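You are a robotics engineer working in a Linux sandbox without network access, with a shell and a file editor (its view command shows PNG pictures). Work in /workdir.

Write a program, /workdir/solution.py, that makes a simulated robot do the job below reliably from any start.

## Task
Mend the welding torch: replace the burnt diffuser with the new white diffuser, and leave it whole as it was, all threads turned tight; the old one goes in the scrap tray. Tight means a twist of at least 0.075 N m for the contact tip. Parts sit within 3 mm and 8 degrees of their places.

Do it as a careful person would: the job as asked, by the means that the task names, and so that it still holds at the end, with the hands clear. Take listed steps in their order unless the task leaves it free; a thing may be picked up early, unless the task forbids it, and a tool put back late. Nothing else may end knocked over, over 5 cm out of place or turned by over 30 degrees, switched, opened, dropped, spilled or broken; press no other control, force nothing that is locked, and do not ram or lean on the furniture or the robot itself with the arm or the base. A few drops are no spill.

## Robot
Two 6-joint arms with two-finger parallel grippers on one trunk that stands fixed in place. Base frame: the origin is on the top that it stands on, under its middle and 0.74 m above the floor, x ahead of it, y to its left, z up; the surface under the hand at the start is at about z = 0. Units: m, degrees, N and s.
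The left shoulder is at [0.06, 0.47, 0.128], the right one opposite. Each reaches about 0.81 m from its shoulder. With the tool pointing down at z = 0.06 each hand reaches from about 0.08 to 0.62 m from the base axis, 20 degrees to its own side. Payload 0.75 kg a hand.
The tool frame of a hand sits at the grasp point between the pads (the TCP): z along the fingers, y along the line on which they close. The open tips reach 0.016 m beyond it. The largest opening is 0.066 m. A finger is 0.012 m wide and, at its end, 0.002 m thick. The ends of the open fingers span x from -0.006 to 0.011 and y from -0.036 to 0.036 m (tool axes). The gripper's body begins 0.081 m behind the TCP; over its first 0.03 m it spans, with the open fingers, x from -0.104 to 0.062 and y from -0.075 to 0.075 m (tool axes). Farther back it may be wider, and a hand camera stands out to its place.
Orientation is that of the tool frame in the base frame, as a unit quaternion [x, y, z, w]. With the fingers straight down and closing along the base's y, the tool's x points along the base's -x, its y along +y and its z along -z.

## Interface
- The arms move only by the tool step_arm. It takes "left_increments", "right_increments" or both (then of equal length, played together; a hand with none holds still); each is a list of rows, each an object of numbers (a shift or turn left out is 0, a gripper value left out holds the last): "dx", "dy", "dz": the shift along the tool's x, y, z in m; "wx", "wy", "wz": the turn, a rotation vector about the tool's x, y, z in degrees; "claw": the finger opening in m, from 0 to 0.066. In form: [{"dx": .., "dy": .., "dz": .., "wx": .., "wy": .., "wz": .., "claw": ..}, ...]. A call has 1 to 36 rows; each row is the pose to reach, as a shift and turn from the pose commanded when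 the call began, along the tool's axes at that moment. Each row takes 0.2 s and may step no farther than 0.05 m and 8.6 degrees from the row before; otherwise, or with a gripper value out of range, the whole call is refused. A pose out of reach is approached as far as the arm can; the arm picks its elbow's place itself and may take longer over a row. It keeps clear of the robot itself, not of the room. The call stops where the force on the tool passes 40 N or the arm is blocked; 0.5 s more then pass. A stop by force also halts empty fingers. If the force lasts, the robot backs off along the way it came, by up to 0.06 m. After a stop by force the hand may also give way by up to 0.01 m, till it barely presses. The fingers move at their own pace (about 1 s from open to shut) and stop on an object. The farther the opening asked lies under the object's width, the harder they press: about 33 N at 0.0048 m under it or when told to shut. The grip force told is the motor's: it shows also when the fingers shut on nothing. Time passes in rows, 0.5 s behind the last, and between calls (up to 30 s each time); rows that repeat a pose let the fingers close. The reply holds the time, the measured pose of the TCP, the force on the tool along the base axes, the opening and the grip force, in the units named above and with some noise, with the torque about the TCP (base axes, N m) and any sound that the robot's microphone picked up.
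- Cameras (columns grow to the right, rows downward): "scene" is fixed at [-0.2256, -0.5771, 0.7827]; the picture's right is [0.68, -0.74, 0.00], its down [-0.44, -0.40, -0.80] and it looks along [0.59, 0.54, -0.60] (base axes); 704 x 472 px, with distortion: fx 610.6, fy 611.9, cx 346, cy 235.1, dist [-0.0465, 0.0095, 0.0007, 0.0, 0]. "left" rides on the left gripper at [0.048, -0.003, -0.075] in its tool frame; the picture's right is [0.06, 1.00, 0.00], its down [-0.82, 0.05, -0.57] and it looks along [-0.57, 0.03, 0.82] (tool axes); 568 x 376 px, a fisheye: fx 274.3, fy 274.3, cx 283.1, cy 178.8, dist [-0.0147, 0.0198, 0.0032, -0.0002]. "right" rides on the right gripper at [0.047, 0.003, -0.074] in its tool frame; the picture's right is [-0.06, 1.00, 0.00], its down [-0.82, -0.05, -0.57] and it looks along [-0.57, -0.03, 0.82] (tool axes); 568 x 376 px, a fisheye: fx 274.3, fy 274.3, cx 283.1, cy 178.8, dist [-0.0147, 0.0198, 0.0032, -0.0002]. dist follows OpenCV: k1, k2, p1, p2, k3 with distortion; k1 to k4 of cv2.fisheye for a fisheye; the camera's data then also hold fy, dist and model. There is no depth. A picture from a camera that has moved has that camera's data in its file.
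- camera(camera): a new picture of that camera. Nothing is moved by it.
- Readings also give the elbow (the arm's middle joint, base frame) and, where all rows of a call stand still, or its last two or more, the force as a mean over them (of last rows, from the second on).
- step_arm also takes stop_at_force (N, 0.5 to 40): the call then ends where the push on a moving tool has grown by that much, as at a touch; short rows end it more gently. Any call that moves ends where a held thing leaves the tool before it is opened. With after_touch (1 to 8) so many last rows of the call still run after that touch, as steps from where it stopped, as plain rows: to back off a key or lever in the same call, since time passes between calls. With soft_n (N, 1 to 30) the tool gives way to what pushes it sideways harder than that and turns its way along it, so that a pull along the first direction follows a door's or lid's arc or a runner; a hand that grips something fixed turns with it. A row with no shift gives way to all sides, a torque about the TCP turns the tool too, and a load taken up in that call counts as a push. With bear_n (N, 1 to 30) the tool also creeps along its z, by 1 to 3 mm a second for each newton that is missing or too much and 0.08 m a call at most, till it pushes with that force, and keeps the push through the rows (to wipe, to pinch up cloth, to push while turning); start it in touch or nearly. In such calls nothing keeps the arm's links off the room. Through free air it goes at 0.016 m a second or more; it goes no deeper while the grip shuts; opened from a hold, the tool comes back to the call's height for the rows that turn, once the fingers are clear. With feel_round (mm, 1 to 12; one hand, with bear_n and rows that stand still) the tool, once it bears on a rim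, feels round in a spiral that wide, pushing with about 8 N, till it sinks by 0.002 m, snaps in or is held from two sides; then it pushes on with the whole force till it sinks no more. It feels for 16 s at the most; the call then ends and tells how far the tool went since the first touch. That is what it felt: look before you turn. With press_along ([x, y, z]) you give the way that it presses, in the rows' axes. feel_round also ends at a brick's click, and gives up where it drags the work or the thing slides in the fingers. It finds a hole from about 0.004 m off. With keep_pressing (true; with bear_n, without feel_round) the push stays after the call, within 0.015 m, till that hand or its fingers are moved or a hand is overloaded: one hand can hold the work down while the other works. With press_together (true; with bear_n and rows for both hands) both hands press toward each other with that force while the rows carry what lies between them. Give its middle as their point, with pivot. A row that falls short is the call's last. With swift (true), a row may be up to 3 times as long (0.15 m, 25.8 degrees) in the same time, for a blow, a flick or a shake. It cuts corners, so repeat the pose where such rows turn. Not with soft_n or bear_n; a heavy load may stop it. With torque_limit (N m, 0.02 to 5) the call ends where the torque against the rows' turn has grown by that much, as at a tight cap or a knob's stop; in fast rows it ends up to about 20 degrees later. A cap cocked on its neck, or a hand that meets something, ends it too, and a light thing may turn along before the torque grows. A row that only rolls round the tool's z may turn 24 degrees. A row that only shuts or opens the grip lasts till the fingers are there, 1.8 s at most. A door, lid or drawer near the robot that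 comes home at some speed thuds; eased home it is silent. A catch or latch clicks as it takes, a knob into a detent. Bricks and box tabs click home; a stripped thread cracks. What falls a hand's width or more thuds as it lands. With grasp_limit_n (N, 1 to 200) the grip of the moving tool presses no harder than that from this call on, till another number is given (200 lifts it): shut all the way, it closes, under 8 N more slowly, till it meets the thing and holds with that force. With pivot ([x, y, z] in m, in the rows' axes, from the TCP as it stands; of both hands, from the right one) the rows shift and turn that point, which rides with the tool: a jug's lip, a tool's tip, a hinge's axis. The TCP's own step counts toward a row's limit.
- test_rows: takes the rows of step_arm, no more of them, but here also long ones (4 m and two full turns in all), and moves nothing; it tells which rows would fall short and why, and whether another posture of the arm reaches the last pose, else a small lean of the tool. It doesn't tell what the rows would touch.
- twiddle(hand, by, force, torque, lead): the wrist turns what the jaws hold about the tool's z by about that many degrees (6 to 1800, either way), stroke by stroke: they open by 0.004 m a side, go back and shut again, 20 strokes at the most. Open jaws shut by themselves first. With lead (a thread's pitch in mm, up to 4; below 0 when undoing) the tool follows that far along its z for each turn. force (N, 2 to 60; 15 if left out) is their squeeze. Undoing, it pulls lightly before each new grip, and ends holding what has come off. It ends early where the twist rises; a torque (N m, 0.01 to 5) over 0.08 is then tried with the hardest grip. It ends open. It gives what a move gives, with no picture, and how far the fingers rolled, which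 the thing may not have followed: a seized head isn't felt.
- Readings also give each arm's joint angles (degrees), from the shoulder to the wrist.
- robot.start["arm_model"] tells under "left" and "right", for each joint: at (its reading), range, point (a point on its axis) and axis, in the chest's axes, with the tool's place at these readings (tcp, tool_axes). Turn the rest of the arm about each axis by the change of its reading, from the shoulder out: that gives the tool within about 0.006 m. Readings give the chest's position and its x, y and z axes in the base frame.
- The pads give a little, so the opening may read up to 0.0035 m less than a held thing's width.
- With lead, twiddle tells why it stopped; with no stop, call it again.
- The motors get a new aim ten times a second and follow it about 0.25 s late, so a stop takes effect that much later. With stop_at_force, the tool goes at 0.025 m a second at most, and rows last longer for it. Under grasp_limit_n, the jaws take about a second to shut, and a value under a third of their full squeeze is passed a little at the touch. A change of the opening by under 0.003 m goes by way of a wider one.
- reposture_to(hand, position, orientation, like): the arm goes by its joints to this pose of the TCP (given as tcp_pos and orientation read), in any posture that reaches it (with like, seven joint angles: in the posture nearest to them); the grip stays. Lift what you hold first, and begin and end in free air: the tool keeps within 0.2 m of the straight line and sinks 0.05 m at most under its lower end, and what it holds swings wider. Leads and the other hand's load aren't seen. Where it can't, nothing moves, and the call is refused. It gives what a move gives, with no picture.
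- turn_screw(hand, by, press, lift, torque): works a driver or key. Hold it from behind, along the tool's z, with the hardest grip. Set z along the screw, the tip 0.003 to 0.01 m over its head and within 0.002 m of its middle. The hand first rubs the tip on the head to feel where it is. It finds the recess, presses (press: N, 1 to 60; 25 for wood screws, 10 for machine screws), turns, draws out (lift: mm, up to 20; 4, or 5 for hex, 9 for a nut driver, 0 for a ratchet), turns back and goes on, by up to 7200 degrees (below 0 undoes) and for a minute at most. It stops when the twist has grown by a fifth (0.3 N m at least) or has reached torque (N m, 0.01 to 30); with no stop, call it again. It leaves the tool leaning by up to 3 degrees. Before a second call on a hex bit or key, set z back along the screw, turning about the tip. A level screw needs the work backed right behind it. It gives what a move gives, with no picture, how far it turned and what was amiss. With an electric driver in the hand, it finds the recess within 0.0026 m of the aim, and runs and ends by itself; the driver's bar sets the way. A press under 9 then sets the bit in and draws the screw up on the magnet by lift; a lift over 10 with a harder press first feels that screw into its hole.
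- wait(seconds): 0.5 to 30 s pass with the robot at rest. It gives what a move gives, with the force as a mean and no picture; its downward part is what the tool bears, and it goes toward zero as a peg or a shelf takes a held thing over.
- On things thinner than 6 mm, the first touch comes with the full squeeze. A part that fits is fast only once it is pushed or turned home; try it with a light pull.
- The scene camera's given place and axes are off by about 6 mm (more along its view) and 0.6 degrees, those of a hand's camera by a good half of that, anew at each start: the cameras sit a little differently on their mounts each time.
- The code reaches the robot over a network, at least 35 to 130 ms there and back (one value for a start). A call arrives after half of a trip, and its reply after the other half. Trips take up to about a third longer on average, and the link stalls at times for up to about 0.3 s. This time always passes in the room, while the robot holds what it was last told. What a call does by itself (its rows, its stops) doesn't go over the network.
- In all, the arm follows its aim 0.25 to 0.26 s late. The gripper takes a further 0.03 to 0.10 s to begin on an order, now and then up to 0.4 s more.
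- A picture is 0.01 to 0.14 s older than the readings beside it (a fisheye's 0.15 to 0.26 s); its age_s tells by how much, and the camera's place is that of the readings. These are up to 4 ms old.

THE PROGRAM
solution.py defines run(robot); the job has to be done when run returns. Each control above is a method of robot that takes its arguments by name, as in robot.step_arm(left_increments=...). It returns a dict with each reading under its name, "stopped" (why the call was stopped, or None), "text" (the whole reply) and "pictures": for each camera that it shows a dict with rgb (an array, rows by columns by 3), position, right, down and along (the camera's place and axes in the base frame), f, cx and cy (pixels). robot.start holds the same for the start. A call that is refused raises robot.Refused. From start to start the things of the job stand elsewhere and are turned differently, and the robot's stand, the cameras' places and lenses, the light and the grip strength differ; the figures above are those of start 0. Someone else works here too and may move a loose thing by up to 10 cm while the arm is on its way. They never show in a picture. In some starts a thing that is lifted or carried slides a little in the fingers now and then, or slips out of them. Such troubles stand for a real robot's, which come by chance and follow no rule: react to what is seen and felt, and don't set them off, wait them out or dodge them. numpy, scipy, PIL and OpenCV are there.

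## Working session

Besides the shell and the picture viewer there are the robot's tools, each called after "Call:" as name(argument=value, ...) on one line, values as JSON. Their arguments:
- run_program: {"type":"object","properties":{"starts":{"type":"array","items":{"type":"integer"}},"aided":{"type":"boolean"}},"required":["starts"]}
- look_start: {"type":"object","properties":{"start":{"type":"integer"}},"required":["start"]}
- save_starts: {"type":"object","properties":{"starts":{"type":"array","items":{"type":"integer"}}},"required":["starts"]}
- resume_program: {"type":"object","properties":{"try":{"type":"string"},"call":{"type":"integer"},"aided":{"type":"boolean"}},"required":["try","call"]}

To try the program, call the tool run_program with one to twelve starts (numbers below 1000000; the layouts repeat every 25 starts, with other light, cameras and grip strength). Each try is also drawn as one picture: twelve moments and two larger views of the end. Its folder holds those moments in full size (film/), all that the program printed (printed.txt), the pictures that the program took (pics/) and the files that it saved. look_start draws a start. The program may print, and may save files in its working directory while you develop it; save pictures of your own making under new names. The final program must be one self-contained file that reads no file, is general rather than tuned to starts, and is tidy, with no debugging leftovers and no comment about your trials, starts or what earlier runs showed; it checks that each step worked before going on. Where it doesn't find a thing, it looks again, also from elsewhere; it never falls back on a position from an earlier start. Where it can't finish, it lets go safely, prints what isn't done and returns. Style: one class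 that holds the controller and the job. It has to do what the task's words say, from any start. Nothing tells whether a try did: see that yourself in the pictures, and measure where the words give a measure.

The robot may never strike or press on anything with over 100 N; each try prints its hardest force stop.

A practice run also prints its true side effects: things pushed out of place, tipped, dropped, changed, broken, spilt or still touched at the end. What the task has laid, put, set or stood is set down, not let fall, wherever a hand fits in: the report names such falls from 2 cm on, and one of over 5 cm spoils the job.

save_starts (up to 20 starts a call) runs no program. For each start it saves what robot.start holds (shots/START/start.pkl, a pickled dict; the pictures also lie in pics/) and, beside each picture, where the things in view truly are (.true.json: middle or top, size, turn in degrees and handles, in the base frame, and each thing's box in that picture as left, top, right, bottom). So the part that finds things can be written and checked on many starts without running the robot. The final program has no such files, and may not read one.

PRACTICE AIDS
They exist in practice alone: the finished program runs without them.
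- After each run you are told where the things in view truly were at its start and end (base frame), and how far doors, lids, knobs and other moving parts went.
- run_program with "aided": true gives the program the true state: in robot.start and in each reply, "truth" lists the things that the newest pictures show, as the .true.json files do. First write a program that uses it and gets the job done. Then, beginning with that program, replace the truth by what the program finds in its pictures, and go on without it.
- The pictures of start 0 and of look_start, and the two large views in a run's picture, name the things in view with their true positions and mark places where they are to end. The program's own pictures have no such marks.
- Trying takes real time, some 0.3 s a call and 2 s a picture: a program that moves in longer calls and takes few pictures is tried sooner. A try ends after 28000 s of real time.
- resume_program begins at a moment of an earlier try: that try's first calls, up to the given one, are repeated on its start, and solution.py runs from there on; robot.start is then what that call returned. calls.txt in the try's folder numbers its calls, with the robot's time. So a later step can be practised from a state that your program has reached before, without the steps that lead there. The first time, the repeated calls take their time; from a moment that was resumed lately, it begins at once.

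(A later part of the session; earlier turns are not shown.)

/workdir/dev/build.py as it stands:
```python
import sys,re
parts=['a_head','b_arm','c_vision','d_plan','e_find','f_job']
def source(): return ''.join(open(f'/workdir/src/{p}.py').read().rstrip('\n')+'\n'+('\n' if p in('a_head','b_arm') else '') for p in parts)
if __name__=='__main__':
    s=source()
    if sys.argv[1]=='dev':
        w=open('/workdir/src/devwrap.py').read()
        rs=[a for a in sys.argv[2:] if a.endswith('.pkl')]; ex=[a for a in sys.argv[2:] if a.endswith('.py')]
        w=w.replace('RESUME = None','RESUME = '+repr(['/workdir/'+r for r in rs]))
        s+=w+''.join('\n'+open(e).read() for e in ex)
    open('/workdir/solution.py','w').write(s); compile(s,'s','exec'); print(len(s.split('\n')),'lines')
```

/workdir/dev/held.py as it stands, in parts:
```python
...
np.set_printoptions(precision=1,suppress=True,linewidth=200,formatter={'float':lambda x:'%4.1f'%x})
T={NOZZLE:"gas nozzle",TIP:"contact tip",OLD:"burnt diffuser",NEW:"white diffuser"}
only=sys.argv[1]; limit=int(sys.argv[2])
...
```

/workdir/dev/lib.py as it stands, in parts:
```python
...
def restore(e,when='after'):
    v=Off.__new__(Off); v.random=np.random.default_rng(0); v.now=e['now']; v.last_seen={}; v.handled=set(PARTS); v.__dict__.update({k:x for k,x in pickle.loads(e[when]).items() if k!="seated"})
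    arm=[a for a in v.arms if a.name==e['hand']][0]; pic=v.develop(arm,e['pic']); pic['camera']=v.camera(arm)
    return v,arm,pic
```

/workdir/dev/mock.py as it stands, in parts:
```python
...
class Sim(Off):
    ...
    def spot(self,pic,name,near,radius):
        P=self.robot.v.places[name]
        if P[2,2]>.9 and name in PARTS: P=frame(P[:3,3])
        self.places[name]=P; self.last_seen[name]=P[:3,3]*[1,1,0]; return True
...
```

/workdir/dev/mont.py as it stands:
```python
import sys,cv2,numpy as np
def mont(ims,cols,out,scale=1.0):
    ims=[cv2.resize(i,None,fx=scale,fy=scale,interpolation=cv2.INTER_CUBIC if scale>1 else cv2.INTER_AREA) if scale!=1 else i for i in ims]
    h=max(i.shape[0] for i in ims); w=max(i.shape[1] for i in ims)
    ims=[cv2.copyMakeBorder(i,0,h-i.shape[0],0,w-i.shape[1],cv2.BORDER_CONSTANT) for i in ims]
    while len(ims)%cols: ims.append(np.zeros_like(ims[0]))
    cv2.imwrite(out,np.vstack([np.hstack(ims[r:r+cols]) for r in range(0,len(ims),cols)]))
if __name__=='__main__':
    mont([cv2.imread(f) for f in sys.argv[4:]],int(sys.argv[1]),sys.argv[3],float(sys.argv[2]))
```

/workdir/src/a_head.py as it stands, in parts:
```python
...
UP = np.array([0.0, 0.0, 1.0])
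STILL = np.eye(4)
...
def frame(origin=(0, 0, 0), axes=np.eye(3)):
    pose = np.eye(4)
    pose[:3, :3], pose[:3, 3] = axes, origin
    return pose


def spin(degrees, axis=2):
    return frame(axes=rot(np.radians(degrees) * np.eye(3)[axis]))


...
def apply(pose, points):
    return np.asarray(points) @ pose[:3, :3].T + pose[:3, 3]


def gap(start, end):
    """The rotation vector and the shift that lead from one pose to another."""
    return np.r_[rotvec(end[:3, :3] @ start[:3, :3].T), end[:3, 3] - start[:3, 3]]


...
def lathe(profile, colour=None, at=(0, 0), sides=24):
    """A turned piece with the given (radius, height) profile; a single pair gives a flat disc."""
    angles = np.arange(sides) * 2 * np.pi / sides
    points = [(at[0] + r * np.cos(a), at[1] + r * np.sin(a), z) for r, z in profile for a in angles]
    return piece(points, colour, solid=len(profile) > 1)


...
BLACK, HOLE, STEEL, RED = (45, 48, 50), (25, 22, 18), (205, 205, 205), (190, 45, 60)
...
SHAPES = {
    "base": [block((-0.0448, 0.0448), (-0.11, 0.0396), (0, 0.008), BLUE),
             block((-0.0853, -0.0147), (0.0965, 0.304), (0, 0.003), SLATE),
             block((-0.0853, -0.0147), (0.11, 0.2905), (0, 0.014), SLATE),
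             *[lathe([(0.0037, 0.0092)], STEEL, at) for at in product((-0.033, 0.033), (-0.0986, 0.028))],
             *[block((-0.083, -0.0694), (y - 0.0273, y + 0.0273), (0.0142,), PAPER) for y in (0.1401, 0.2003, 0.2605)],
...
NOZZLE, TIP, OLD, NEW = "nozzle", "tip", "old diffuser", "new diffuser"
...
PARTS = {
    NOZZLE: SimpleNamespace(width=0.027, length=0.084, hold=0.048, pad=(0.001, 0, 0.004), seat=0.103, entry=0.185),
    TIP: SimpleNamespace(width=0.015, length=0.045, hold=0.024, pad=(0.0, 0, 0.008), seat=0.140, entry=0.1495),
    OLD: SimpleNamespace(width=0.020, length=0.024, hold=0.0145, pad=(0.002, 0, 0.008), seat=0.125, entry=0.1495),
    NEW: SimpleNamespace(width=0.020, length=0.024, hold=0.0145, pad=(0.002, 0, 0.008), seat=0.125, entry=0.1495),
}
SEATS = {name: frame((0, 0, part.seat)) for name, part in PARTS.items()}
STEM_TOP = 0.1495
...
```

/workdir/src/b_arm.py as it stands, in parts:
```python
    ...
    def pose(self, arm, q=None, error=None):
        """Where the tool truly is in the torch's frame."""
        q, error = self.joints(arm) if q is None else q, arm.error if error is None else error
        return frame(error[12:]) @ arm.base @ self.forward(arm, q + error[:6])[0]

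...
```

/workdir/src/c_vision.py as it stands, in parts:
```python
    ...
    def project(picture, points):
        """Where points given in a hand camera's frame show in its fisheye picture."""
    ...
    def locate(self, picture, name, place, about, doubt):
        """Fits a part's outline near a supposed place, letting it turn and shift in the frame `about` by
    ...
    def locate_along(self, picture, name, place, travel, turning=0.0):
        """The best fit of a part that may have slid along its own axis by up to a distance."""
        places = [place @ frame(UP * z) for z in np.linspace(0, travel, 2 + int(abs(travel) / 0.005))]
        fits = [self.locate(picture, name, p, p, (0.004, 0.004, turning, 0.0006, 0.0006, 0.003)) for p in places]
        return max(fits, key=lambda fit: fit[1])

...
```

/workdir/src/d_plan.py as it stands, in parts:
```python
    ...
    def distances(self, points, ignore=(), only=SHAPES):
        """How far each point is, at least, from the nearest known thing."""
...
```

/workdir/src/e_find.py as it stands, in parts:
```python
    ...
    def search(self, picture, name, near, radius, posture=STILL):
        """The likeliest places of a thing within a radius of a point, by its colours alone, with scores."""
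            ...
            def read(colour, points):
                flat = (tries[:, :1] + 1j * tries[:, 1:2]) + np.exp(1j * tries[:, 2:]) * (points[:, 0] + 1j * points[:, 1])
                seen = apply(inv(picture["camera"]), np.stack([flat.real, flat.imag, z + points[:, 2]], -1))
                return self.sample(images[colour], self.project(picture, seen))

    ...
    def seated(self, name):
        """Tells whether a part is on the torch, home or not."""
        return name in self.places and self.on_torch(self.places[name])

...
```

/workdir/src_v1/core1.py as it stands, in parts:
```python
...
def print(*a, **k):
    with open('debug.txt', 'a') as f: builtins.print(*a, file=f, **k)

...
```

```bash
cd /workdir && for r in 1 3 7 11 12 13; do echo "== $r"; grep -A2 "search tray" runs/022_start$r/debug.txt | grep -v "^--" | sed 's/search tray \[\(([^)]*)\), \(([^)]*)\).*/S \1 \2/; s/locate tray//; s/\[[-0-9. ]*\] *\[[-0-9. ]*\]$//' | paste - - - | sed 's/\[[0-9]* [0-9]*s\]//2g; s/  */ /g' | cut -c1-130 | head -7; done
```

```text
== 1
[7 14s] S (0.6, [-49.0, -256.0]) (0.58, [-49.0, -238.0])	 62 66 	 31 62 
[169 254s] S (0.34, [-50.0, -235.0]) (0.29, [-48.0, -236.0])	 108 119 	 54 117 
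[172 258s] S (0.32, [-18.0, -244.0]) (0.32, [-45.0, -275.0])	 66 122 	 115 125 
== 3
[7 14s] S (0.56, [-48.0, -238.0]) (0.64, [-45.0, -255.0])	 61 65 	 27 64 
[165 251s] S (0.38, [-39.0, -250.0]) (0.36, [-0.0, -243.0])	 65 124 	 94 130 
== 7
[7 12s] S (0.43, [-40.0, -253.0]) (0.42, [-48.0, -257.0])	 36 38 	 6 41 
[179 272s] S (0.36, [19.0, -273.0]) (0.37, [9.0, -265.0])	 6 137 	 4 143 
[183 285s] S (0.58, [-49.0, -241.0]) (0.57, [-49.0, -239.0])	 72 86 	 24 79 
[187 297s] S (0.41, [16.0, -263.0]) (0.41, [16.0, -261.0])	 6 128 	 5 145 
[191 310s] S (0.65, [-49.0, -238.0]) (0.64, [-48.0, -238.0])	 74 88 	 25 79 
[195 323s] S (0.35, [19.0, -261.0]) (0.32, [-28.0, -273.0])	 4 84 	 3 125 
[199 335s] S (0.62, [-46.0, -241.0]) (0.6, [-44.0, -240.0])	 73 88 	 24 79 
== 11
[7 14s] S (0.32, [-37.0, -259.0]) (0.28, [-47.0, -259.0])	 16 29 	 22 27 
[162 245s] S (0.41, [-40.0, -248.0]) (0.37, [-46.0, -251.0])	 46 107 	 45 97 
[165 251s] S (0.48, [-49.0, -241.0]) (0.38, [-52.0, -242.0])	 65 73 	 42 67 
[168 257s] S (0.37, [-48.0, -247.0]) (0.3, [-54.0, -214.0])	 44 95 	 57 92 
[171 263s] S (0.53, [-48.0, -247.0]) (0.47, [-51.0, -243.0])	 70 77 	 45 71 
[174 269s] S (0.39, [-45.0, -249.0]) (0.36, [-50.0, -250.0])	 43 93 	 50 92 
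[177 275s] S (0.56, [-54.0, -242.0]) (0.56, [-54.0, -242.0])	 76 81 	 46 72 
== 12
[7 11s] S (0.6, [-50.0, -254.0]) (0.64, [-38.0, -252.0])	 61 68 	 30 69 
[189 266s] S (0.42, [-19.0, -283.0]) (0.39, [-38.0, -220.0])	 2 104 	 6 109 
[192 271s] S (0.56, [-49.0, -244.0]) (0.56, [-49.0, -242.0])	 74 81 	 47 74 
[195 276s] S (0.4, [-25.0, -216.0]) (0.37, [-25.0, -210.0])	 2 74 	 2 73 
[198 282s] S (0.42, [-51.0, -242.0]) (0.37, [-39.0, -255.0])	 76 80 	 48 74 
[201 287s] S (0.36, [-22.0, -211.0]) (0.3, [-16.0, -277.0])	 38 76 	 30 101 
[204 292s] S (0.51, [-48.0, -242.0]) (0.54, [-47.0, -243.0])	 75 79 	 47 74 
== 13
[7 11s] S (0.45, [-49.0, -232.0]) (0.43, [-39.0, -254.0])	 37 37 	 26 37 
[177 246s] S (0.36, [-19.0, -275.0]) (0.33, [-17.0, -281.0])	 22 107 	 25 120 
[181 259s] S (0.53, [-52.0, -242.0]) (0.55, [-48.0, -240.0])	 71 78 	 26 77 
[185 272s] S (0.39, [6.0, -280.0]) (0.35, [-104.0, -280.0])	 0 132 	 1 132 
[189 284s] S (0.62, [-48.0, -244.0]) (0.61, [-49.0, -239.0])	 73 79 	 47 73 
[193 297s] S (0.3, [-4.0, -270.0]) (0.28, [-18.0, -292.0])	 1 118 	 0 122 
[197 309s] S (0.5, [-51.0, -240.0]) (0.57, [-50.0, -243.0])	 70 79 	 26 76 
```

```bash
cd /workdir && cat > dev/t3.py <<'E'
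exec(open('dev/lib.py').read())
for r in (1,3,7,11,12,13):
    L=pickle.load(open(f'runs/022_start{r}/log.pkl','rb'))
    last=None
    for i,e in enumerate(L):
        v,arm,pic=restore(e,'after'); v.quiet=True
        if 'tray' in v.places: last=v.places['tray']
        p=v.pose(arm)[:3,3]
        if last is not None and norm((p-last[:3,3])[:2])<0.05 and p[2]<0.12:
            out=[]
            for sh in ((0,0),(0.03,0),(0,0.05)):
                pl=frame((*sh,0))@last
                q,s=v.locate(pic,'tray',pl,pl,(0,0,0.05,0.008,0.008,0)); out.append('%.2f %s'%(s,((q-last)[:2,3]*1e3).round()))
            print(r,i,pic['rgb'].shape,arm.part,(p*1e3).round(),*out,sep=' | ')
E
python3 dev/t3.py | cut -c1-150
```

```text
1 | 15 | (376, 568, 3) | old diffuser | [ -50. -240.   62.] | 0.87 [-10.   1.] | 0.19 [17.  0.] | 0.31 [-10.  45.]
1 | 16 | (376, 568, 3) | old diffuser | [ -61. -239.   59.] | 0.86 [-0.  0.] | 0.23 [30.  0.] | 0.35 [-0. 37.]
1 | 17 | (376, 568, 3) | None | [ -60. -239.   59.] | 0.89 [0. 0.] | 0.89 [0. 0.] | 0.34 [ 1. 49.]
3 | 14 | (376, 568, 3) | old diffuser | [ -51. -241.   59.] | 0.72 [-4. -1.] | 0.16 [30. -1.] | 0.20 [-4. 52.]
3 | 15 | (376, 568, 3) | None | [ -54. -240.   60.] | 0.83 [ 3. -1.] | 0.83 [ 3. -1.] | 0.30 [ 3. 46.]
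7 | 17 | (376, 568, 3) | old diffuser | [ -51. -236.   55.] | 0.88 [-1.  4.] | 0.91 [-1.  4.] | 0.74 [-1. 41.]
7 | 19 | (376, 568, 3) | old diffuser | [ -53. -237.   57.] | 0.70 [0. 4.] | 0.69 [0. 4.] | 0.50 [ 1. 47.]
7 | 21 | (376, 568, 3) | old diffuser | [ -53. -236.   55.] | 0.91 [1. 6.] | 0.90 [1. 6.] | 0.73 [ 1. 45.]
7 | 23 | (376, 568, 3) | old diffuser | [ -50. -234.   60.] | 0.86 [1. 3.] | 0.84 [1. 4.] | 0.57 [ 2. 45.]
7 | 89 | (376, 568, 3) | old diffuser | [ -46. -238.   60.] | 0.64 [-1. -0.] | 0.63 [-1. -0.] | 0.25 [-0. 50.]
7 | 90 | (376, 568, 3) | None | [ -45. -238.   61.] | 0.59 [ 1. -1.] | 0.60 [ 1. -1.] | 0.27 [ 2. 50.]
11 | 14 | (376, 568, 3) | old diffuser | [ -62. -251.   58.] | 0.36 [-2. -5.] | 0.31 [31. -4.] | 0.15 [17. 41.]
11 | 16 | (376, 568, 3) | old diffuser | [ -52. -242.   58.] | 0.57 [ 1. -1.] | 0.56 [ 1. -1.] | 0.19 [ 1. 46.]
11 | 18 | (376, 568, 3) | old diffuser | [ -53. -242.   61.] | 0.54 [ 1. -1.] | 0.50 [ 1. -1.] | 0.17 [ 1. 54.]
11 | 20 | (376, 568, 3) | old diffuser | [ -51. -241.   61.] | 0.51 [ 1. -1.] | 0.52 [ 1. -1.] | 0.20 [ 1. 50.]
11 | 35 | (376, 568, 3) | old diffuser | [ -51. -241.   62.] | 0.78 [ 1. -1.] | 0.78 [ 1. -1.] | 0.22 [ 1. 55.]
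11 | 36 | (376, 568, 3) | None | [ -48. -239.   61.] | 0.58 [-0. -0.] | 0.58 [-0. -0.] | 0.26 [-0. 36.]
12 | 17 | (376, 568, 3) | old diffuser | [ -51. -241.   65.] | 0.53 [ 2. -4.] | 0.39 [21. -5.] | 0.00 [ 0. 50.]
12 | 19 | (376, 568, 3) | old diffuser | [ -55. -245.   63.] | 0.47 [ 3. -2.] | 0.39 [23. -3.] | 0.00 [ 0. 50.]
12 | 21 | (376, 568, 3) | old diffuser | [ -55. -245.   63.] | 0.38 [ 3. -3.] | 0.38 [23. -4.] | 0.04 [11. 50.]
12 | 23 | (376, 568, 3) | old diffuser | [ -54. -241.   63.] | 0.37 [ 1. -2.] | 0.38 [23. -3.] | 0.00 [-0. 50.]
13 | 14 | (376, 568, 3) | old diffuser | [ -52. -238.   59.] | 0.50 [-0.  6.] | 0.50 [-0.  6.] | 0.36 [-0. 34.]
13 | 16 | (376, 568, 3) | old diffuser | [ -54. -240.   56.] | 0.45 [ 2. -0.] | 0.47 [2. 8.] | 0.39 [ 2. 36.]
13 | 18 | (376, 568, 3) | old diffuser | [ -53. -238.   56.] | 0.45 [ 2. -0.] | 0.37 [  2. -15.] | 0.40 [ 2. 36.]
13 | 20 | (376, 568, 3) | old diffuser | [ -52. -234.   55.] | 0.42 [ 2. -5.] | 0.45 [ 2. -0.] | 0.41 [ 2. 38.]
13 | 86 | (376, 568, 3) | old diffuser | [ -49. -243.   59.] | 0.61 [-0. -0.] | 0.60 [-0. -0.] | 0.29 [-0. 49.]
13 | 87 | (376, 568, 3) | None | [ -50. -240.   59.] | 0.63 [ 1. -1.] | 0.64 [ 1. -1.] | 0.28 [ 1. 50.]
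```

```bash
cd /workdir && grep -n "trouble\|MARK\|spotted nozzle\|snap\|pop\|TRUE nozzle" runs/022_start7/debug.txt | tail -28 | cut -c1-150; n=$(grep -n "snap" runs/022_start11/debug.txt | head -1 | cut -d: -f1); sed -n "$((n-8)),$((n+12))p" runs/022_start11/debug.txt | cut -c1-120
```

```text
658:[327 518s] trouble the new diffuser isn't home
663:[334 528s] MARK new call 334 cpu 49
860:[418 631s] trouble the new diffuser isn't home
866:[426 642s] MARK new call 426 cpu 62
961:[468 691s] trouble the new diffuser isn't home
966:[475 700s] MARK new call 475 cpu 67
1067:[525 759s] trouble the new diffuser isn't home
1072:[532 768s] MARK new call 532 cpu 72
1167:[577 821s] MARK screw call 577 cpu 76
1349:[647 917s] trouble the tip doesn't go on
1354:[654 925s] MARK screw call 654 cpu 85
1537:[722 1008s] trouble the tip doesn't go on
1542:[729 1016s] MARK screw call 729 cpu 93
1617:[767 1068s] trouble the tip's thread didn't take
1622:[774 1076s] MARK screw call 774 cpu 96
1709:[850 1230s] MARK close call 850 cpu 99
1725:[854 1242s] spotted nozzle 0.84 [-125.6  -31.7    0.4] [ 0. -0.  1.]
1744:[869 1262s]       TRUE nozzle [  0.  -2. 238.] tilt 0 yaw -96.0 | mine-true (array([ 0.1,  0.3, -0.3]), 0.2)
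1754:[876 1270s]       TRUE nozzle [  1.   0. 196.] tilt 1 yaw -95.0 | mine-true (array([-0.2,  0.5, -0.4]), 0.7)
1783:[904 1304s]   TEXT step_arm None ['heard: snap']
1808:[929 1335s]       TRUE nozzle [  0.   0. 145.] tilt 0 yaw -97.0 | mine-true None
1819:[929 1335s] spotted nozzle 0.62 [ 70.2 -67.3  21.5] [-0.72  0.7  -0.  ]
1820:[929 1335s] MARK scrap call 929 cpu 103
1964:[991 1430s] trouble not done yet: the nozzle isn't back on
1969:[998 1439s] MARK close call 998 cpu 115
1970:[998 1439s] trouble not done yet: the nozzle isn't back on
1975:[1005 1449s] MARK close call 1005 cpu 117
1976:[1005 1449s] trouble not done yet: the nozzle isn't back on
[362 566s]    feed [-4.  -2.9 25.7] [0.3 0.3] [1.83, -6.04, 3.23]
[363 568s]    feed [-4.  -4.2 21.5] [ 0.5 -0. ] [1.78, -6.69, 2.72]
[364 569s]    feed [-4.  -1.8 19.7] [0.2 0.3] [1.61, -5.81, 6.41]
[365 570s]    feed [-4.  -4.3 15.4] [0.3 0.4] [1.63, -6.43, 4.73]
[366 571s]    feed [-4.  -2.3 13.1] [0.2 0.2] [1.93, -8.06, 9.42]
[367 572s]    feed [-4.   0.1 13.1] [0.3 0.2] [-1.87, 2.16, 6.07]
[368 574s]    feed [-4.  -0.1 13. ] [0.1 0.2] [-2.98, 5.41, 7.54]
[369 575s]    feed [-4.  -0.9 12.1] [0.2 0.4] [-2.7, 6.08, 11.26]
[370 575s]   TEXT step_arm None ['heard: snap']
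[370 576s]    feed [-4.  -5.4  6.7] [0.1 0.3] [-3.8, 8.56, 9.62]
[371 577s]    feed [-4.   0.1  6.8] [0.1 0.3] [-3.08, 7.63, 14.68]
[372 578s]    feed [-4.   0.   6.8] [0.1 0.3] [-4.75, 9.48, 15.57]
[373 580s]    feed [-4.  -0.   6.8] [0.2 0.2] [-5.69, 13.58, 16.82]
[374 581s]    feed [-4.  -0.3  6.4] [0.2 0.4] [0.89, -4.66, 11.19]
[375 582s]    feed [-4.  -0.1  6.4] [0.  0.5] [1.17, -6.97, 11.25]
[376 583s]    feed [-4.   0.2  6.6] [0.1 0.6] [1.42, -7.64, 16.11]
[377 584s]    feed [-4.   0.1  6.7] [0.  0.7] [-2.55, 3.36, 9.77]
[378 586s]    feed [-4.   0.1  6.8] [0.1 0.6] [-3.83, 6.54, 11.33]
[379 587s]    feed [-4.  -0.1  6.7] [0.2 0.4] [-5.22, 9.58, 14.29]
[380 588s]    feed [-4.  -0.   6.7] [0.3 0.1] [-6.01, 12.71, 16.28]
[381 590s]    feed [-4.  -0.2  6.5] [0.1 0.2] [-4.43, 8.62, 21.93]
```

```bash
cd /workdir && cat > dev/t4.py <<'E'
# collect pictures where a part is at rest and in view; fit at the true place under model variants
exec(open('dev/lib.py').read())
import glob
T={NOZZLE:"gas nozzle",TIP:"contact tip",OLD:"burnt diffuser",NEW:"white diffuser"}
data=[]
for f in sorted(glob.glob('runs/022_*/log.pkl'))+sorted(glob.glob('runs/013_*/log.pkl')):
    L=pickle.load(open(f,'rb')); n={}
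    for i,e in enumerate(L):
        if not e['truth']: continue
        st=pickle.loads(e['after'])
        if any(a.part==NEW for a in st['arms']): continue
        t=[x for x in e['truth'] if x['name']==T[NEW]]
        if not t or t[0]['tilt']>3: continue
        try: v,arm,pic=restore(e)
        except Exception as x: continue
        if not arm.tied: continue
        c=np.array(t[0]['centre'])-e['origin']; p=apply(inv(pic['camera']),c); uv=v.project(pic,p)
        if p[2]<=0 or not(20<uv[0]<548 and 20<uv[1]<340) or pic['hidden'][int(uv[1]),int(uv[0])]: continue
        k=(c[2]>0.1,norm(p)<0.17)
        if arm.part and c[2]>0.1: continue
        n[k]=n.get(k,0)+1
        if n[k]>4: continue
        data.append((f[5:-8],i,c,norm(p),e))
pickle.dump(data,open('dev/newset.pkl','wb')); print(len(data))
ims=[]
for r,i,c,d,e in data[::2]:
    v,arm,pic=restore(e); uv=v.project(pic,apply(inv(pic['camera']),c)); h=int(274*0.022/d)
    M=cv2.getRectSubPix(pic['rgb'][...,::-1].copy(),(2*h,2*h),tuple(map(float,uv))); M=cv2.resize(M,(150,150),interpolation=cv2.INTER_CUBIC)
    cv2.putText(M,'%s/%d'%(r[2:].replace('_start','.'),i),(2,12),0,.4,(0,0,255)); ims.append(M)
ims+=[0*ims[0]]*(-len(ims)%10)
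cv2.imwrite('v/t4.png',np.vstack([np.hstack(ims[i:i+10]) for i in range(0,len(ims),10)]))
E
python3 dev/t4.py
```

```text
Traceback (most recent call last):
  File "/workdir/dev/t4.py", line 16, in <module>
    if not arm.tied: continue
           ^^^^^^^^
AttributeError: 'types.SimpleNamespace' object has no attribute 'tied'
```

View /workdir/v/t4.png

```text
The path /workdir/v/t4.png does not exist. Please provide a valid path.
```

```bash
cd /workdir && sed -i "s/if not arm.tied: continue/if not getattr(arm,'tied',True) or 'base' not in v.places: continue/" dev/t4.py && python3 dev/t4.py
```

```text
87
```

View /workdir/v/t4.png

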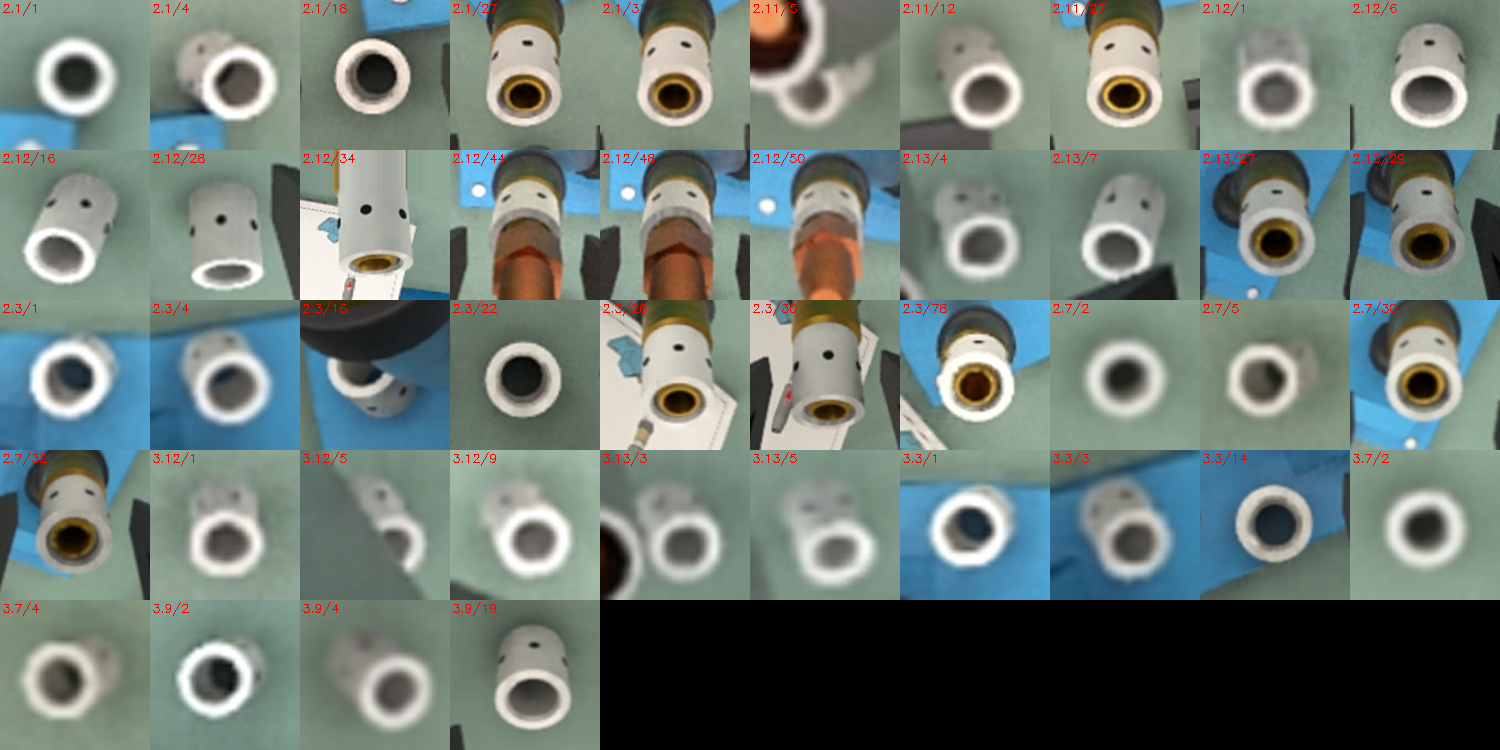

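```bash
cd /workdir && cat > dev/t5.py <<'E'
exec(open('dev/lib.py').read())
data=pickle.load(open('dev/newset.pkl','rb'))
def mk(side,end,bore,rb,ro=0.0098,R=0.01):
    return [lathe([(R, 0), (R, 0.024)], side)] + [lathe([(r, z)], c) for z in (0, 0.024) for r, c in ((ro, end), (rb, bore))]
S,E,B=(185,190,190),(240,242,240),(110,112,112)
V={'now':mk(S,E,B,.0066),'r70':mk(S,E,B,.0070),'r73':mk(S,E,B,.0073),'r76':mk(S,E,B,.0076),'r73 ro10':mk(S,E,B,.0073,.01),'r73 flat':mk(S,(200,203,203),B,.0073),'r73 grey':mk((175,175,175),E,B,.0073)}
R=[restore(e) for *_,e in data]
for k,m in V.items():
    SHAPES[NEW]=m; res={}
    for (r,i,c,d,e),(v,arm,pic) in zip(data,R):
        v.quiet=True
        if c[2]>0.1:
            if TIP in v.places and v.seated(TIP) or not pic.get('sure',True): continue
            p,s=v.locate_along(pic,NEW,SEATS[NEW],STEM_TOP-.125); key='torch'
        else:
            pl=frame(c-UP*.012); p,s=v.locate(pic,NEW,pl,frame(c),(0,0,0,.0025,.0025,.0003)); key='near' if d<0.17 else 'far'
        res.setdefault(key,[]).append(np.r_[s,(apply(p,UP*.012)-c)*1e3])
    print(k.ljust(9),*['%s n%d share %s dz %s |'%(q,len(a),np.percentile(np.array(a)[:,0],[0,10,50]).round(2),np.percentile(np.array(a)[:,3],[10,50,90]).round(1) if q=='torch' else '') for q,a in sorted(res.items())])
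E
python3 dev/t5.py
```

```text
now       far n44 share [0.   0.77 0.85] dz  | near n17 share [0.45 0.61 0.75] dz  | torch n18 share [0.5  0.53 0.67] dz [0.5 2.1 3.5] |
r70       far n44 share [0.   0.64 0.84] dz  | near n17 share [0.43 0.58 0.78] dz  | torch n18 share [0.54 0.72 0.88] dz [0.8 1.5 2.8] |
r73       far n44 share [0.   0.56 0.74] dz  | near n17 share [0.31 0.62 0.78] dz  | torch n18 share [0.53 0.75 0.87] dz [0.5 1.  1.9] |
r76       far n44 share [0.   0.46 0.63] dz  | near n17 share [0.42 0.53 0.7 ] dz  | torch n18 share [0.54 0.73 0.8 ] dz [-0.2  0.5  1.2] |
r73 ro10  far n44 share [0.   0.5  0.77] dz  | near n17 share [0.42 0.64 0.83] dz  | torch n18 share [0.54 0.75 0.89] dz [-0.3  0.7  1.2] |
r73 flat  far n44 share [0.   0.58 0.68] dz  | near n17 share [0.32 0.62 0.8 ] dz  | torch n18 share [0.61 0.64 0.87] dz [0.  0.8 1.9] |
r73 grey  far n44 share [0.   0.55 0.74] dz  | near n17 share [0.4  0.61 0.8 ] dz  | torch n18 share [0.52 0.75 0.86] dz [0.5 1.1 2.5] |
```

```bash
cd /workdir && cat > dev/t6.py <<'E'
exec(open('dev/lib.py').read())
data=pickle.load(open('dev/newset.pkl','rb'))
def mk(side,end,bore,rb,ro=0.0098,R=0.01):
    return [lathe([(R, 0), (R, 0.024)], side)] + [lathe([(r, z)], c) for z in (0, 0.024) for r, c in ((ro, end), (rb, bore))]
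S,E,B=(185,190,190),(240,242,240),(110,112,112)
SHAPES[NEW]=mk(S,E,B,.0071,.01)
out=[]
for (r,i,c,d,e) in data:
    v,arm,pic=restore(e); v.quiet=True
    if c[2]>0.1:
        if TIP in v.places and v.seated(TIP) or not pic.get('sure',True): continue
        p,s=v.locate_along(pic,NEW,SEATS[NEW],STEM_TOP-.125); p,s=v.locate(pic,NEW,p,p,(0.004,0.004,0,0.0006,0.0006,0.003))
    else:
        pl=frame(c-UP*.012); v.last=None; p,s=v.locate(pic,NEW,pl,frame(c),(0,0,0,.0025,.0025,.0003))
    if s<0.68 and v.last:
        edges,miss,found=v.last
        uv0=v.project(pic,apply(inv(pic['camera']),c)); h=int(274*0.022/d); S_=250/(2*h)
        M=cv2.resize(cv2.getRectSubPix(pic['rgb'][...,::-1].copy(),(2*h,2*h),tuple(map(float,uv0))),(250,250),interpolation=cv2.INTER_CUBIC)
        uv=v.project(pic,apply(inv(pic['camera'])@p,edges[:,:3]))
        for q,m,f,o in zip(uv,miss,found,edges[:,3:5]):
            a=(q-uv0+h)*S_-.5; cv2.circle(M,tuple(np.int32(a.round())),2,(0,200,0) if f and abs(m)<1 else (0,0,255) if f else (255,0,0),-1)
        cv2.putText(M,'%s/%d %.2f d%.2f'%(r[2:].replace('_start','.'),i,s,d),(2,12),0,.45,(0,255,255)); out.append(M)
out=out[:18]; out+=[0*out[0]]*(-len(out)%6)
cv2.imwrite('v/t4.png',np.vstack([np.hstack(out[i:i+6]) for i in range(0,len(out),6)]))
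E
python3 dev/t6.py
```

```text
(no output)
```

View /workdir/v/t4.png

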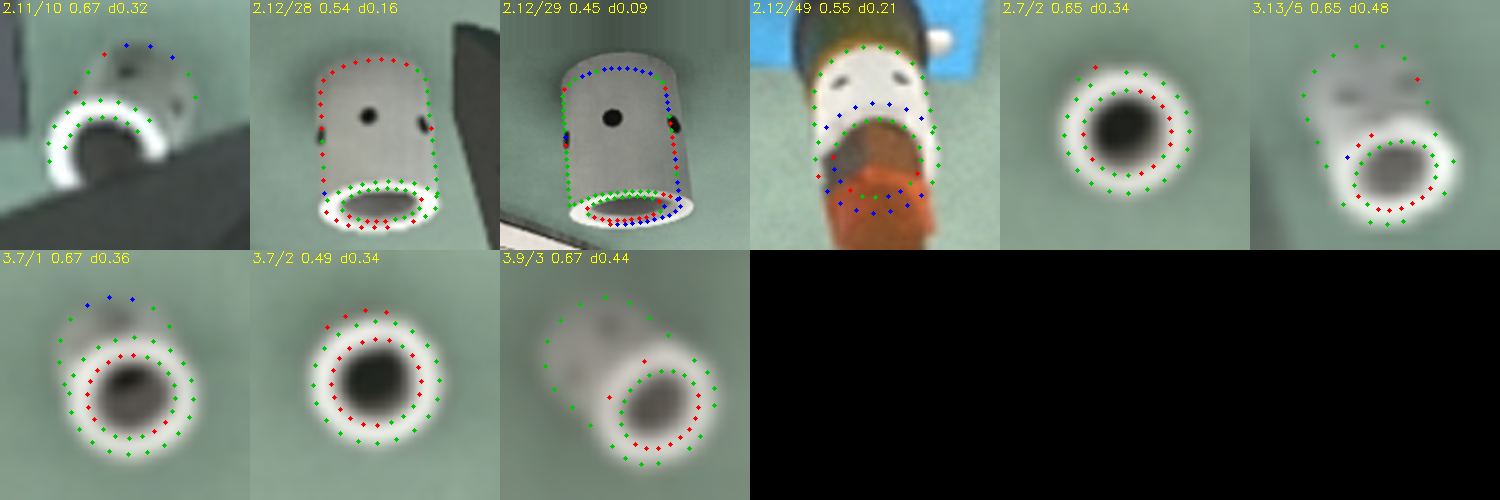

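```bash
cd /workdir && cat > dev/t7.py <<'E'
# benchmark of spot(): (colour score, edge share) of true and false candidates
exec(open('dev/lib.py').read())
import glob
T={NOZZLE:"gas nozzle",TIP:"contact tip",OLD:"burnt diffuser",NEW:"white diffuser"}
def mk(side,end,bore,rb=.007):
    return [lathe([(.01, 0), (.01, 0.024)], side)] + [lathe([(r, z)], c) for z in (0, 0.024) for r, c in ((.01, end), (rb, bore))]
SHAPES[NEW]=mk((185,190,190),(240,242,240),(110,112,112)); SHAPES[OLD]=mk((48, 46, 46), (60, 58, 58), HOLE)
part_i=int(sys.argv[1]); rows=[]
for f in sorted(glob.glob('runs/022_*/log.pkl'))[part_i::2]:
    L=pickle.load(open(f,'rb')); seen=[]
    for i,e in enumerate(L):
        v,arm,pic=restore(e); v.quiet=True
        if not arm.tied or 'leaflet' not in v.places: continue
        cam=pic['camera']
        if any(norm(gap(cam,c)*[.1,.1,.1,1,1,1])<0.04 for c in seen): continue
        seen.append(cam)
        ahead=cam[:3,3]+cam[:3,2]*cam[2,3]/max(.5,-cam[2,2])
        for name in PARTS:
            if arm.part==name: continue
            t=[x for x in e['truth'] if x['name']==T[name]]
            c=np.array(t[0]['centre'])-e['origin'] if t else np.array([9,9,9.])
            part=PARTS[name]; lying = frame((-part.length / 2, 0, part.width / 2)) @ spin(90, 1) @ spin(90)
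            keep=dict(v.places)
            if not v.seated(name): v.places.pop(name,None)
            for posture in (lying,) if name == TIP else (STILL, lying):
                try: cands=v.search(pic,name,ahead,0.25,posture)[:4]
                except ValueError: continue
                for score, place in cands:
                    if score<0.2: continue
                    middle = frame(apply(place, UP * part.length / 2)); v.last=None
                    p,s=v.locate(pic,name,place,middle,(0,0,0.25*(posture is lying),0.0025,0.0025,0.001))
                    if v.last is None or s==0: continue
                    edges,miss,found=v.last; m=apply(p,UP*part.length/2)
                    true=norm((m-c)[:2])<0.014 and c[2]<0.06 and (t[0]['tilt']>45)==(posture is lying)
                    rows.append(dict(run=f[5:-8],i=i,name=name,lying=posture is lying,true=bool(true),off=norm(m-c),score=score,s=s,n=len(edges),s13=(found&(abs(miss)<1.3)).sum()/(len(edges)+5),d=norm(m-cam[:3,3]),m=m,room=v.distances(m[None],[name])[0]))
            v.places=keep
pickle.dump(rows,open(f'dev/spot{part_i}.pkl','wb')); print(len(rows))
E
(python3 dev/t7.py 0 & python3 dev/t7.py 1; wait) 2>&1 | tail -5
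cat > dev/t8.py <<'E'
import pickle,numpy as np
np.set_printoptions(precision=2,suppress=True,linewidth=200)
R=pickle.load(open('dev/spot0.pkl','rb'))+pickle.load(open('dev/spot1.pkl','rb'))
for name in sorted({r['name'] for r in R}):
    t=[r for r in R if r['name']==name and r['true']]; f=[r for r in R if r['name']==name and not r['true'] and r['off']>0.03]
    best={}
    for r in t:
        k=(r['run'],r['i']); best[k]=max(best.get(k,r),r,key=lambda r:r['s'])
    t=list(best.values())
    print('==',name,len(t),len(f))
    print(' true  (score,share,s13,n,d):',*['%.2f/%.2f/%.2f/%d/%.2f'%(r['score'],r['s'],r['s13'],r['n'],r['d']) for r in sorted(t,key=lambda r:r['s'])[:12]])
    print(' true low score:',*['%.2f/%.2f'%(r['score'],r['s']) for r in sorted(t,key=lambda r:r['score'])[:8]])
    for r in sorted(f,key=lambda r:-r['s'])[:7]: print(' false %.2f/%.2f/%.2f/%d d%.2f'%(r['score'],r['s'],r['s13'],r['n'],r['d']),r['run'],r['i'],'lying'*r['lying'],(r['m']*1e3).round(),'room %.0f'%(r['room']*1e3))
E
python3 dev/t8.py
```

```text
815
824
== new diffuser 48 379
 true  (score,share,s13,n,d): 0.43/0.42/0.47/95/0.10 0.72/0.62/0.85/43/0.34 0.67/0.66/0.85/48/0.36 0.44/0.68/0.82/55/0.24 0.44/0.69/0.76/24/0.39 0.31/0.72/0.72/13/0.24 0.52/0.73/0.81/32/0.20 0.58/0.74/0.77/48/0.38 0.23/0.74/0.74/18/0.26 0.81/0.75/0.81/72/0.13 0.67/0.76/0.84/40/0.34 0.56/0.76/0.76/32/0.34
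 true low score: 0.23/0.74 0.31/0.72 0.34/0.82 0.42/0.82 0.43/0.81 0.43/0.85 0.43/0.90 0.43/0.42
 false 0.37/0.55/0.55/42 d0.40 022_start12 1 lying [-79. 259.  24.] room 10
 false 0.37/0.55/0.65/15 d0.43 022_start12 2  [-77. 265.  26.] room 12
 false 0.30/0.52/0.64/20 d0.40 022_start7 75 lying [-70. 240.  24.] room 10
 false 0.36/0.51/0.51/42 d0.39 022_start1 5 lying [-76. 127.  24.] room 10
 false 0.31/0.50/0.50/17 d0.38 022_start12 5 lying [-62. 115.  24.] room 10
 false 0.40/0.50/0.50/25 d0.36 022_start12 36  [-77. 126.  26.] room 12
 false 0.41/0.50/0.54/41 d0.45 022_start3 8 lying [-104. -260.   10.] room 1
== nozzle 7 704
 true  (score,share,s13,n,d): 0.31/0.85/0.85/35/0.19 0.44/0.86/0.88/60/0.25 0.51/0.90/0.91/64/0.32 0.43/0.90/0.90/77/0.24 0.45/0.91/0.91/62/0.34 0.45/0.93/0.93/66/0.28 0.47/0.94/0.94/75/0.28
 true low score: 0.31/0.85 0.43/0.90 0.44/0.86 0.45/0.91 0.45/0.93 0.47/0.94 0.51/0.90
 false 0.30/0.68/0.68/20 d0.53 022_start12 39 lying [161.  -6.  13.] room 20
 false 0.59/0.65/0.65/18 d0.24 022_start13 7 lying [48. 61. 14.] room 21
 false 0.59/0.64/0.64/17 d0.25 022_start7 7 lying [ 56. -58.  14.] room 11
 false 0.63/0.59/0.62/51 d0.38 022_start7 18 lying [-122.  -11.   14.] room 77
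 false 0.58/0.59/0.59/24 d0.23 022_start12 10 lying [ 42. -27.  22.] room 14
 false 0.58/0.58/0.62/48 d0.38 022_start12 18 lying [-127.   -1.   14.] room 82
 false 0.54/0.56/0.65/50 d0.39 022_start13 15 lying [-116.    4.   14.] room 71
== old diffuser 12 304
 true  (score,share,s13,n,d): 0.61/0.69/0.82/40/0.39 0.69/0.70/0.77/42/0.38 0.72/0.71/0.71/44/0.37 0.59/0.73/0.73/44/0.36 0.49/0.76/0.80/45/0.34 0.68/0.79/0.79/24/0.34 0.65/0.79/0.84/68/0.13 0.67/0.81/0.90/64/0.13 0.68/0.81/0.89/70/0.13 0.69/0.84/0.85/69/0.13 0.47/0.85/0.85/42/0.38 0.69/0.88/0.89/67/0.13
 true low score: 0.47/0.85 0.49/0.76 0.59/0.73 0.61/0.69 0.65/0.79 0.67/0.81 0.68/0.79 0.68/0.81
 false 0.23/0.55/0.72/35 d0.47 022_start1 5 lying [-51. 260.  24.] room -1
 false 0.25/0.50/0.55/37 d0.38 022_start3 2 lying [-51. 262.  24.] room -1
 false 0.30/0.49/0.53/38 d0.40 022_start13 1 lying [-49. 261.  24.] room -1
 false 0.21/0.49/0.51/32 d0.46 022_start12 4 lying [182.  57.  10.] room 5
 false 0.25/0.49/0.51/30 d0.35 022_start11 5 lying [  -8. -185.   10.] room 12
 false 0.22/0.48/0.50/37 d0.40 022_start1 1 lying [-50. 261.  25.] room -0
 false 0.25/0.45/0.55/37 d0.42 022_start12 2 lying [-52. 260.  24.] room -1
== tip 1 101
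 true  (score,share,s13,n,d): 0.44/0.57/0.59/44/0.26
 true low score: 0.44/0.57
 false 0.41/0.48/0.48/24 d0.40 022_start11 6 lying [  -3. -191.    8.] room 7
 false 0.53/0.45/0.49/44 d0.41 022_start11 1 lying [ -81. -182.    8.] room 16
 false 0.56/0.44/0.46/43 d0.35 022_start11 10 lying [ -17. -181.    7.] room 16
 false 0.44/0.44/0.44/43 d0.33 022_start11 15 lying [ -96. -295.    8.] room 145
 false 0.20/0.43/0.46/30 d0.31 022_start7 89 lying [121. -73.   7.] room 4
 false 0.29/0.42/0.56/40 d0.46 022_start12 26 lying [156. -64.   8.] room 18
 false 0.29/0.42/0.45/26 d0.19 022_start3 20 lying [ -34. -185.   11.] room 3
```

```bash
cd /workdir && cat dev/mock.py | head -90; cat dev/mockall.sh
```

```text
"""Kinematic mock: no pictures; look/spot/find_fixture use the truth. Tests logic, reach and clearances."""
exec(open('/workdir/dev/lib.py').read())
from scipy.spatial.transform import Rotation
import traceback,re,io,contextlib
class Refused(Exception): pass
class Mock:
    Refused=Refused
    def __init__(s,i):
        s.start=start(i); s.v=v=blank(i); v.quiet=True; T=truth(i); o=np.array(T['gas nozzle']['centre'])*[1,1,0]; s.t=0; s.calls=0; s.pics=0
        rng=np.random.default_rng(i)
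        for a in v.arms: a.base=frame(-o); a.error[:6]=np.radians(rng.normal(size=6)*[1,1,1,2,1.5,1.5]); a.q=v.joints(a); a.w=.066; a.u=a.q.copy()
        l=T['torch leaflet']; w=T['white diffuser']; c=np.array(w['centre'])-o
        v.places={'base':STILL,'torch':STILL,'tray':frame((-.05,-.24,0)),'leaflet':frame(np.array(l['centre'])*[1,1,0]-o)@spin(l['yaw']+90)@frame((-.0965,0,0)),**{n:SEATS[n] for n in (NOZZLE,TIP,OLD)}}
        v.places[NEW]=frame(c-[0,0,.012]) if w['tilt']<45 else frame((c[0],c[1],.01))@spin(95)@spin(90,1)@frame((0,0,-.012))
        s.thread=1440; s.over=0; s.fz={'left':0,'right':0}; s.worst=9; s.reply()
    def reply(s,text=''):
        v=s.v; r=dict(v.now,stopped=None,text=text,time_s=s.t); s.calls+=1
        for a in v.arms:
            P=v.forward(a,a.q)[0]; r[a.name+'_tcp_pos']=P[:3,3].tolist(); r[a.name+'_orientation']=Rotation.from_matrix(P[:3,:3]).as_quat().tolist()
            r[a.name+'_joint angles']=np.insert(np.degrees(a.q*a.signs),2,0).tolist(); r[a.name+'_grip_width']=a.w
            r[a.name+'_wrist_force']=[0,0,s.fz[a.name]]; r[a.name+'_wrist_torque']=[0,0,0.03+(0.3 if a.part==TIP and s.thread>=1440 else 0)]
        v.now=r; return r
    def ik(s,a,P,q):
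        for _ in range(12):
            at,J,_=s.v.forward(a,q); g=gap(at,P)
            if norm(g)<1e-7: break
            q=q+np.linalg.solve(J.T@J+1e-8*np.eye(6),J.T@g)
        assert norm(g)<1e-3 and (q>a.limits[:,0]).all() and (q<a.limits[:,1]).all(),('short',np.degrees(q))
        return q
    def follow(s,a,u):
        v=s.v; B=v.stiction(a,a.q); q=np.clip(a.q,u-B[1],u-B[0]); a.u=u
        s.fz[a.name]=0
        if a.part:
            P=v.pose(a,q)@a.grasp; on=norm(P[:2,3])<.006 and P[2,3]>.08 or (a.part==TIP and s.thread>5)
            floor=(PARTS[a.part].seat if on else .004 if P[1,3]<-.17 and P[1,3]>-.3 and abs(P[0,3]+.05)<.05 else 0)
            if a.part==TIP and on:
                s.thread=min(1440,max(0,s.thread-np.degrees(q[5]-a.q[5]))) if P[2,3]<.147 or s.thread>5 else 0
                if s.thread>5: q=s.ik(a,inv(frame(a.error[12:])@a.base)@frame(-P[:3,3]*[1,1,0])@v.pose(a,q),q+a.error[:6])-a.error[:6]
                floor=.14+(1440-s.thread)/360*PITCH
            if P[2,2]>.9 and P[2,3]<floor or (a.part==TIP and s.thread>5):
                s.fz[a.name]=2000*(floor-P[2,3]); goal=inv(frame(a.error[12:])@a.base)@frame(UP*(floor-P[2,3]))@v.pose(a,q); q=s.ik(a,goal,q+a.error[:6])-a.error[:6]
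        a.q=q; s.reply(); s.calls-=1
        pose=v.pose(a); ign=[n for n in PARTS if n in v.places and norm(apply(v.places[n],UP*PARTS[n].hold)-pose[:3,3])<.07]
        c=v.clearance(a,q,a.w,ign)
        if c<s.worst: s.worst=c; s.worst_at=(s.calls,a.name,pose[:3,3].round(3))
    def step_arm(s,**kw):
        v=s.v
        for a in v.arms:
            rows=kw.get(a.name+'_increments')
            if not rows: continue
            assert len(rows)<=36; P0=v.forward(a,a.u)[0]; last=P0
            for r in rows:
                P=P0@frame([r.get(k,0) for k in('dx','dy','dz')],rot(np.radians([r.get(k,0) for k in('wx','wy','wz')]))); g=gap(last,P); last=P
                if norm(g[3:])>.05 or np.degrees(norm(g[:3]))>(24 if set(r)<={'wz','claw'} else 8.6): raise Refused(str(g))
                s.follow(a,s.ik(a,P,a.u)); s.t+=.2
                if 'claw' in r: s.claw(a,r['claw'])
        s.t+=.6; return s.reply()
    def claw(s,a,w):
        v=s.v; T=v.pose(a)
        if a.part and w>PARTS[a.part].width:
            v.places[a.part]=T@a.grasp; a.part=None
        if w<.01 and not a.part:
            for n in (NOZZLE,TIP,OLD,NEW):
                if n in v.places and norm(apply(v.places[n],UP*PARTS[n].length/2)-apply(T,PARTS[n].pad))<.02:
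                    a.part,a.grasp=n,inv(T)@v.places.pop(n); a.grasp=frame((0,-apply(a.grasp,UP*PARTS[n].hold)[1],0))@a.grasp; break
        a.w=max(w,PARTS[a.part].width-.001 if a.part else 0)
    def reposture_to(s,hand,position,orientation,like):
        a=s.v.arms[hand=='right']; s.follow(a,s.ik(a,frame(position,Rotation.from_quat(orientation).as_matrix()),a.q)); s.t+=1; return s.reply()
    def wait(s,seconds): s.t+=seconds; return s.reply()
class Sim(Off):
    keep=('carry','MARK','trouble')
    def note(self,*w):
        if not self.quiet or w[0] in self.keep: self.lines.append(' '.join(map(str,w))); 
        if not self.quiet: print(self.robot.calls,*w)
    def calibrate(self,arm,pic): return True
    def develop(self,arm,pic): return {}
    def look(self,arm):
        self.robot.pics+=1; self.check_hold(arm); t=self.robot.v.arms[arm.name=='right']
        if arm.part and norm(gap(arm.grasp,t.grasp)[3:])>.003: arm.grasp=t.grasp.copy()
        return dict(sure=True)
    def find_fixture(self,arm,pic):
        t=self.robot.v.arms[arm.name=='right']; arm.base,arm.error,arm.tied=t.base,t.error.copy(),True; self.other(arm).base=t.base
        self.places.update({n:self.robot.v.places[n] for n in ('base','torch',NOZZLE,TIP,OLD)}); return True
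    def spot(self,pic,name,near,radius):
        P=self.robot.v.places[name]
        if P[2,2]>.9 and name in PARTS: P=frame(P[:3,3])
        self.places[name]=P; self.last_seen[name]=P[:3,3]*[1,1,0]; return True
if __name__=='__main__':
    verbose='-v' in sys.argv
    for i in [int(a) for a in sys.argv[1:] if a!='-v']:
cd /workdir
OMP_NUM_THREADS=1 timeout 570 python3 dev/mock.py 0 1 2 3 4 5 6 7 8 9 10 11 > /tmp/m1.txt 2>&1 &  OMP_NUM_THREADS=1 timeout 570 python3 dev/mock.py 12 13 14 15 16 17 18 19 20 21 22 23 24 > /tmp/m2.txt 2>&1; wait; cat /tmp/m1.txt /tmp/m2.txt | cut -c1-230
```

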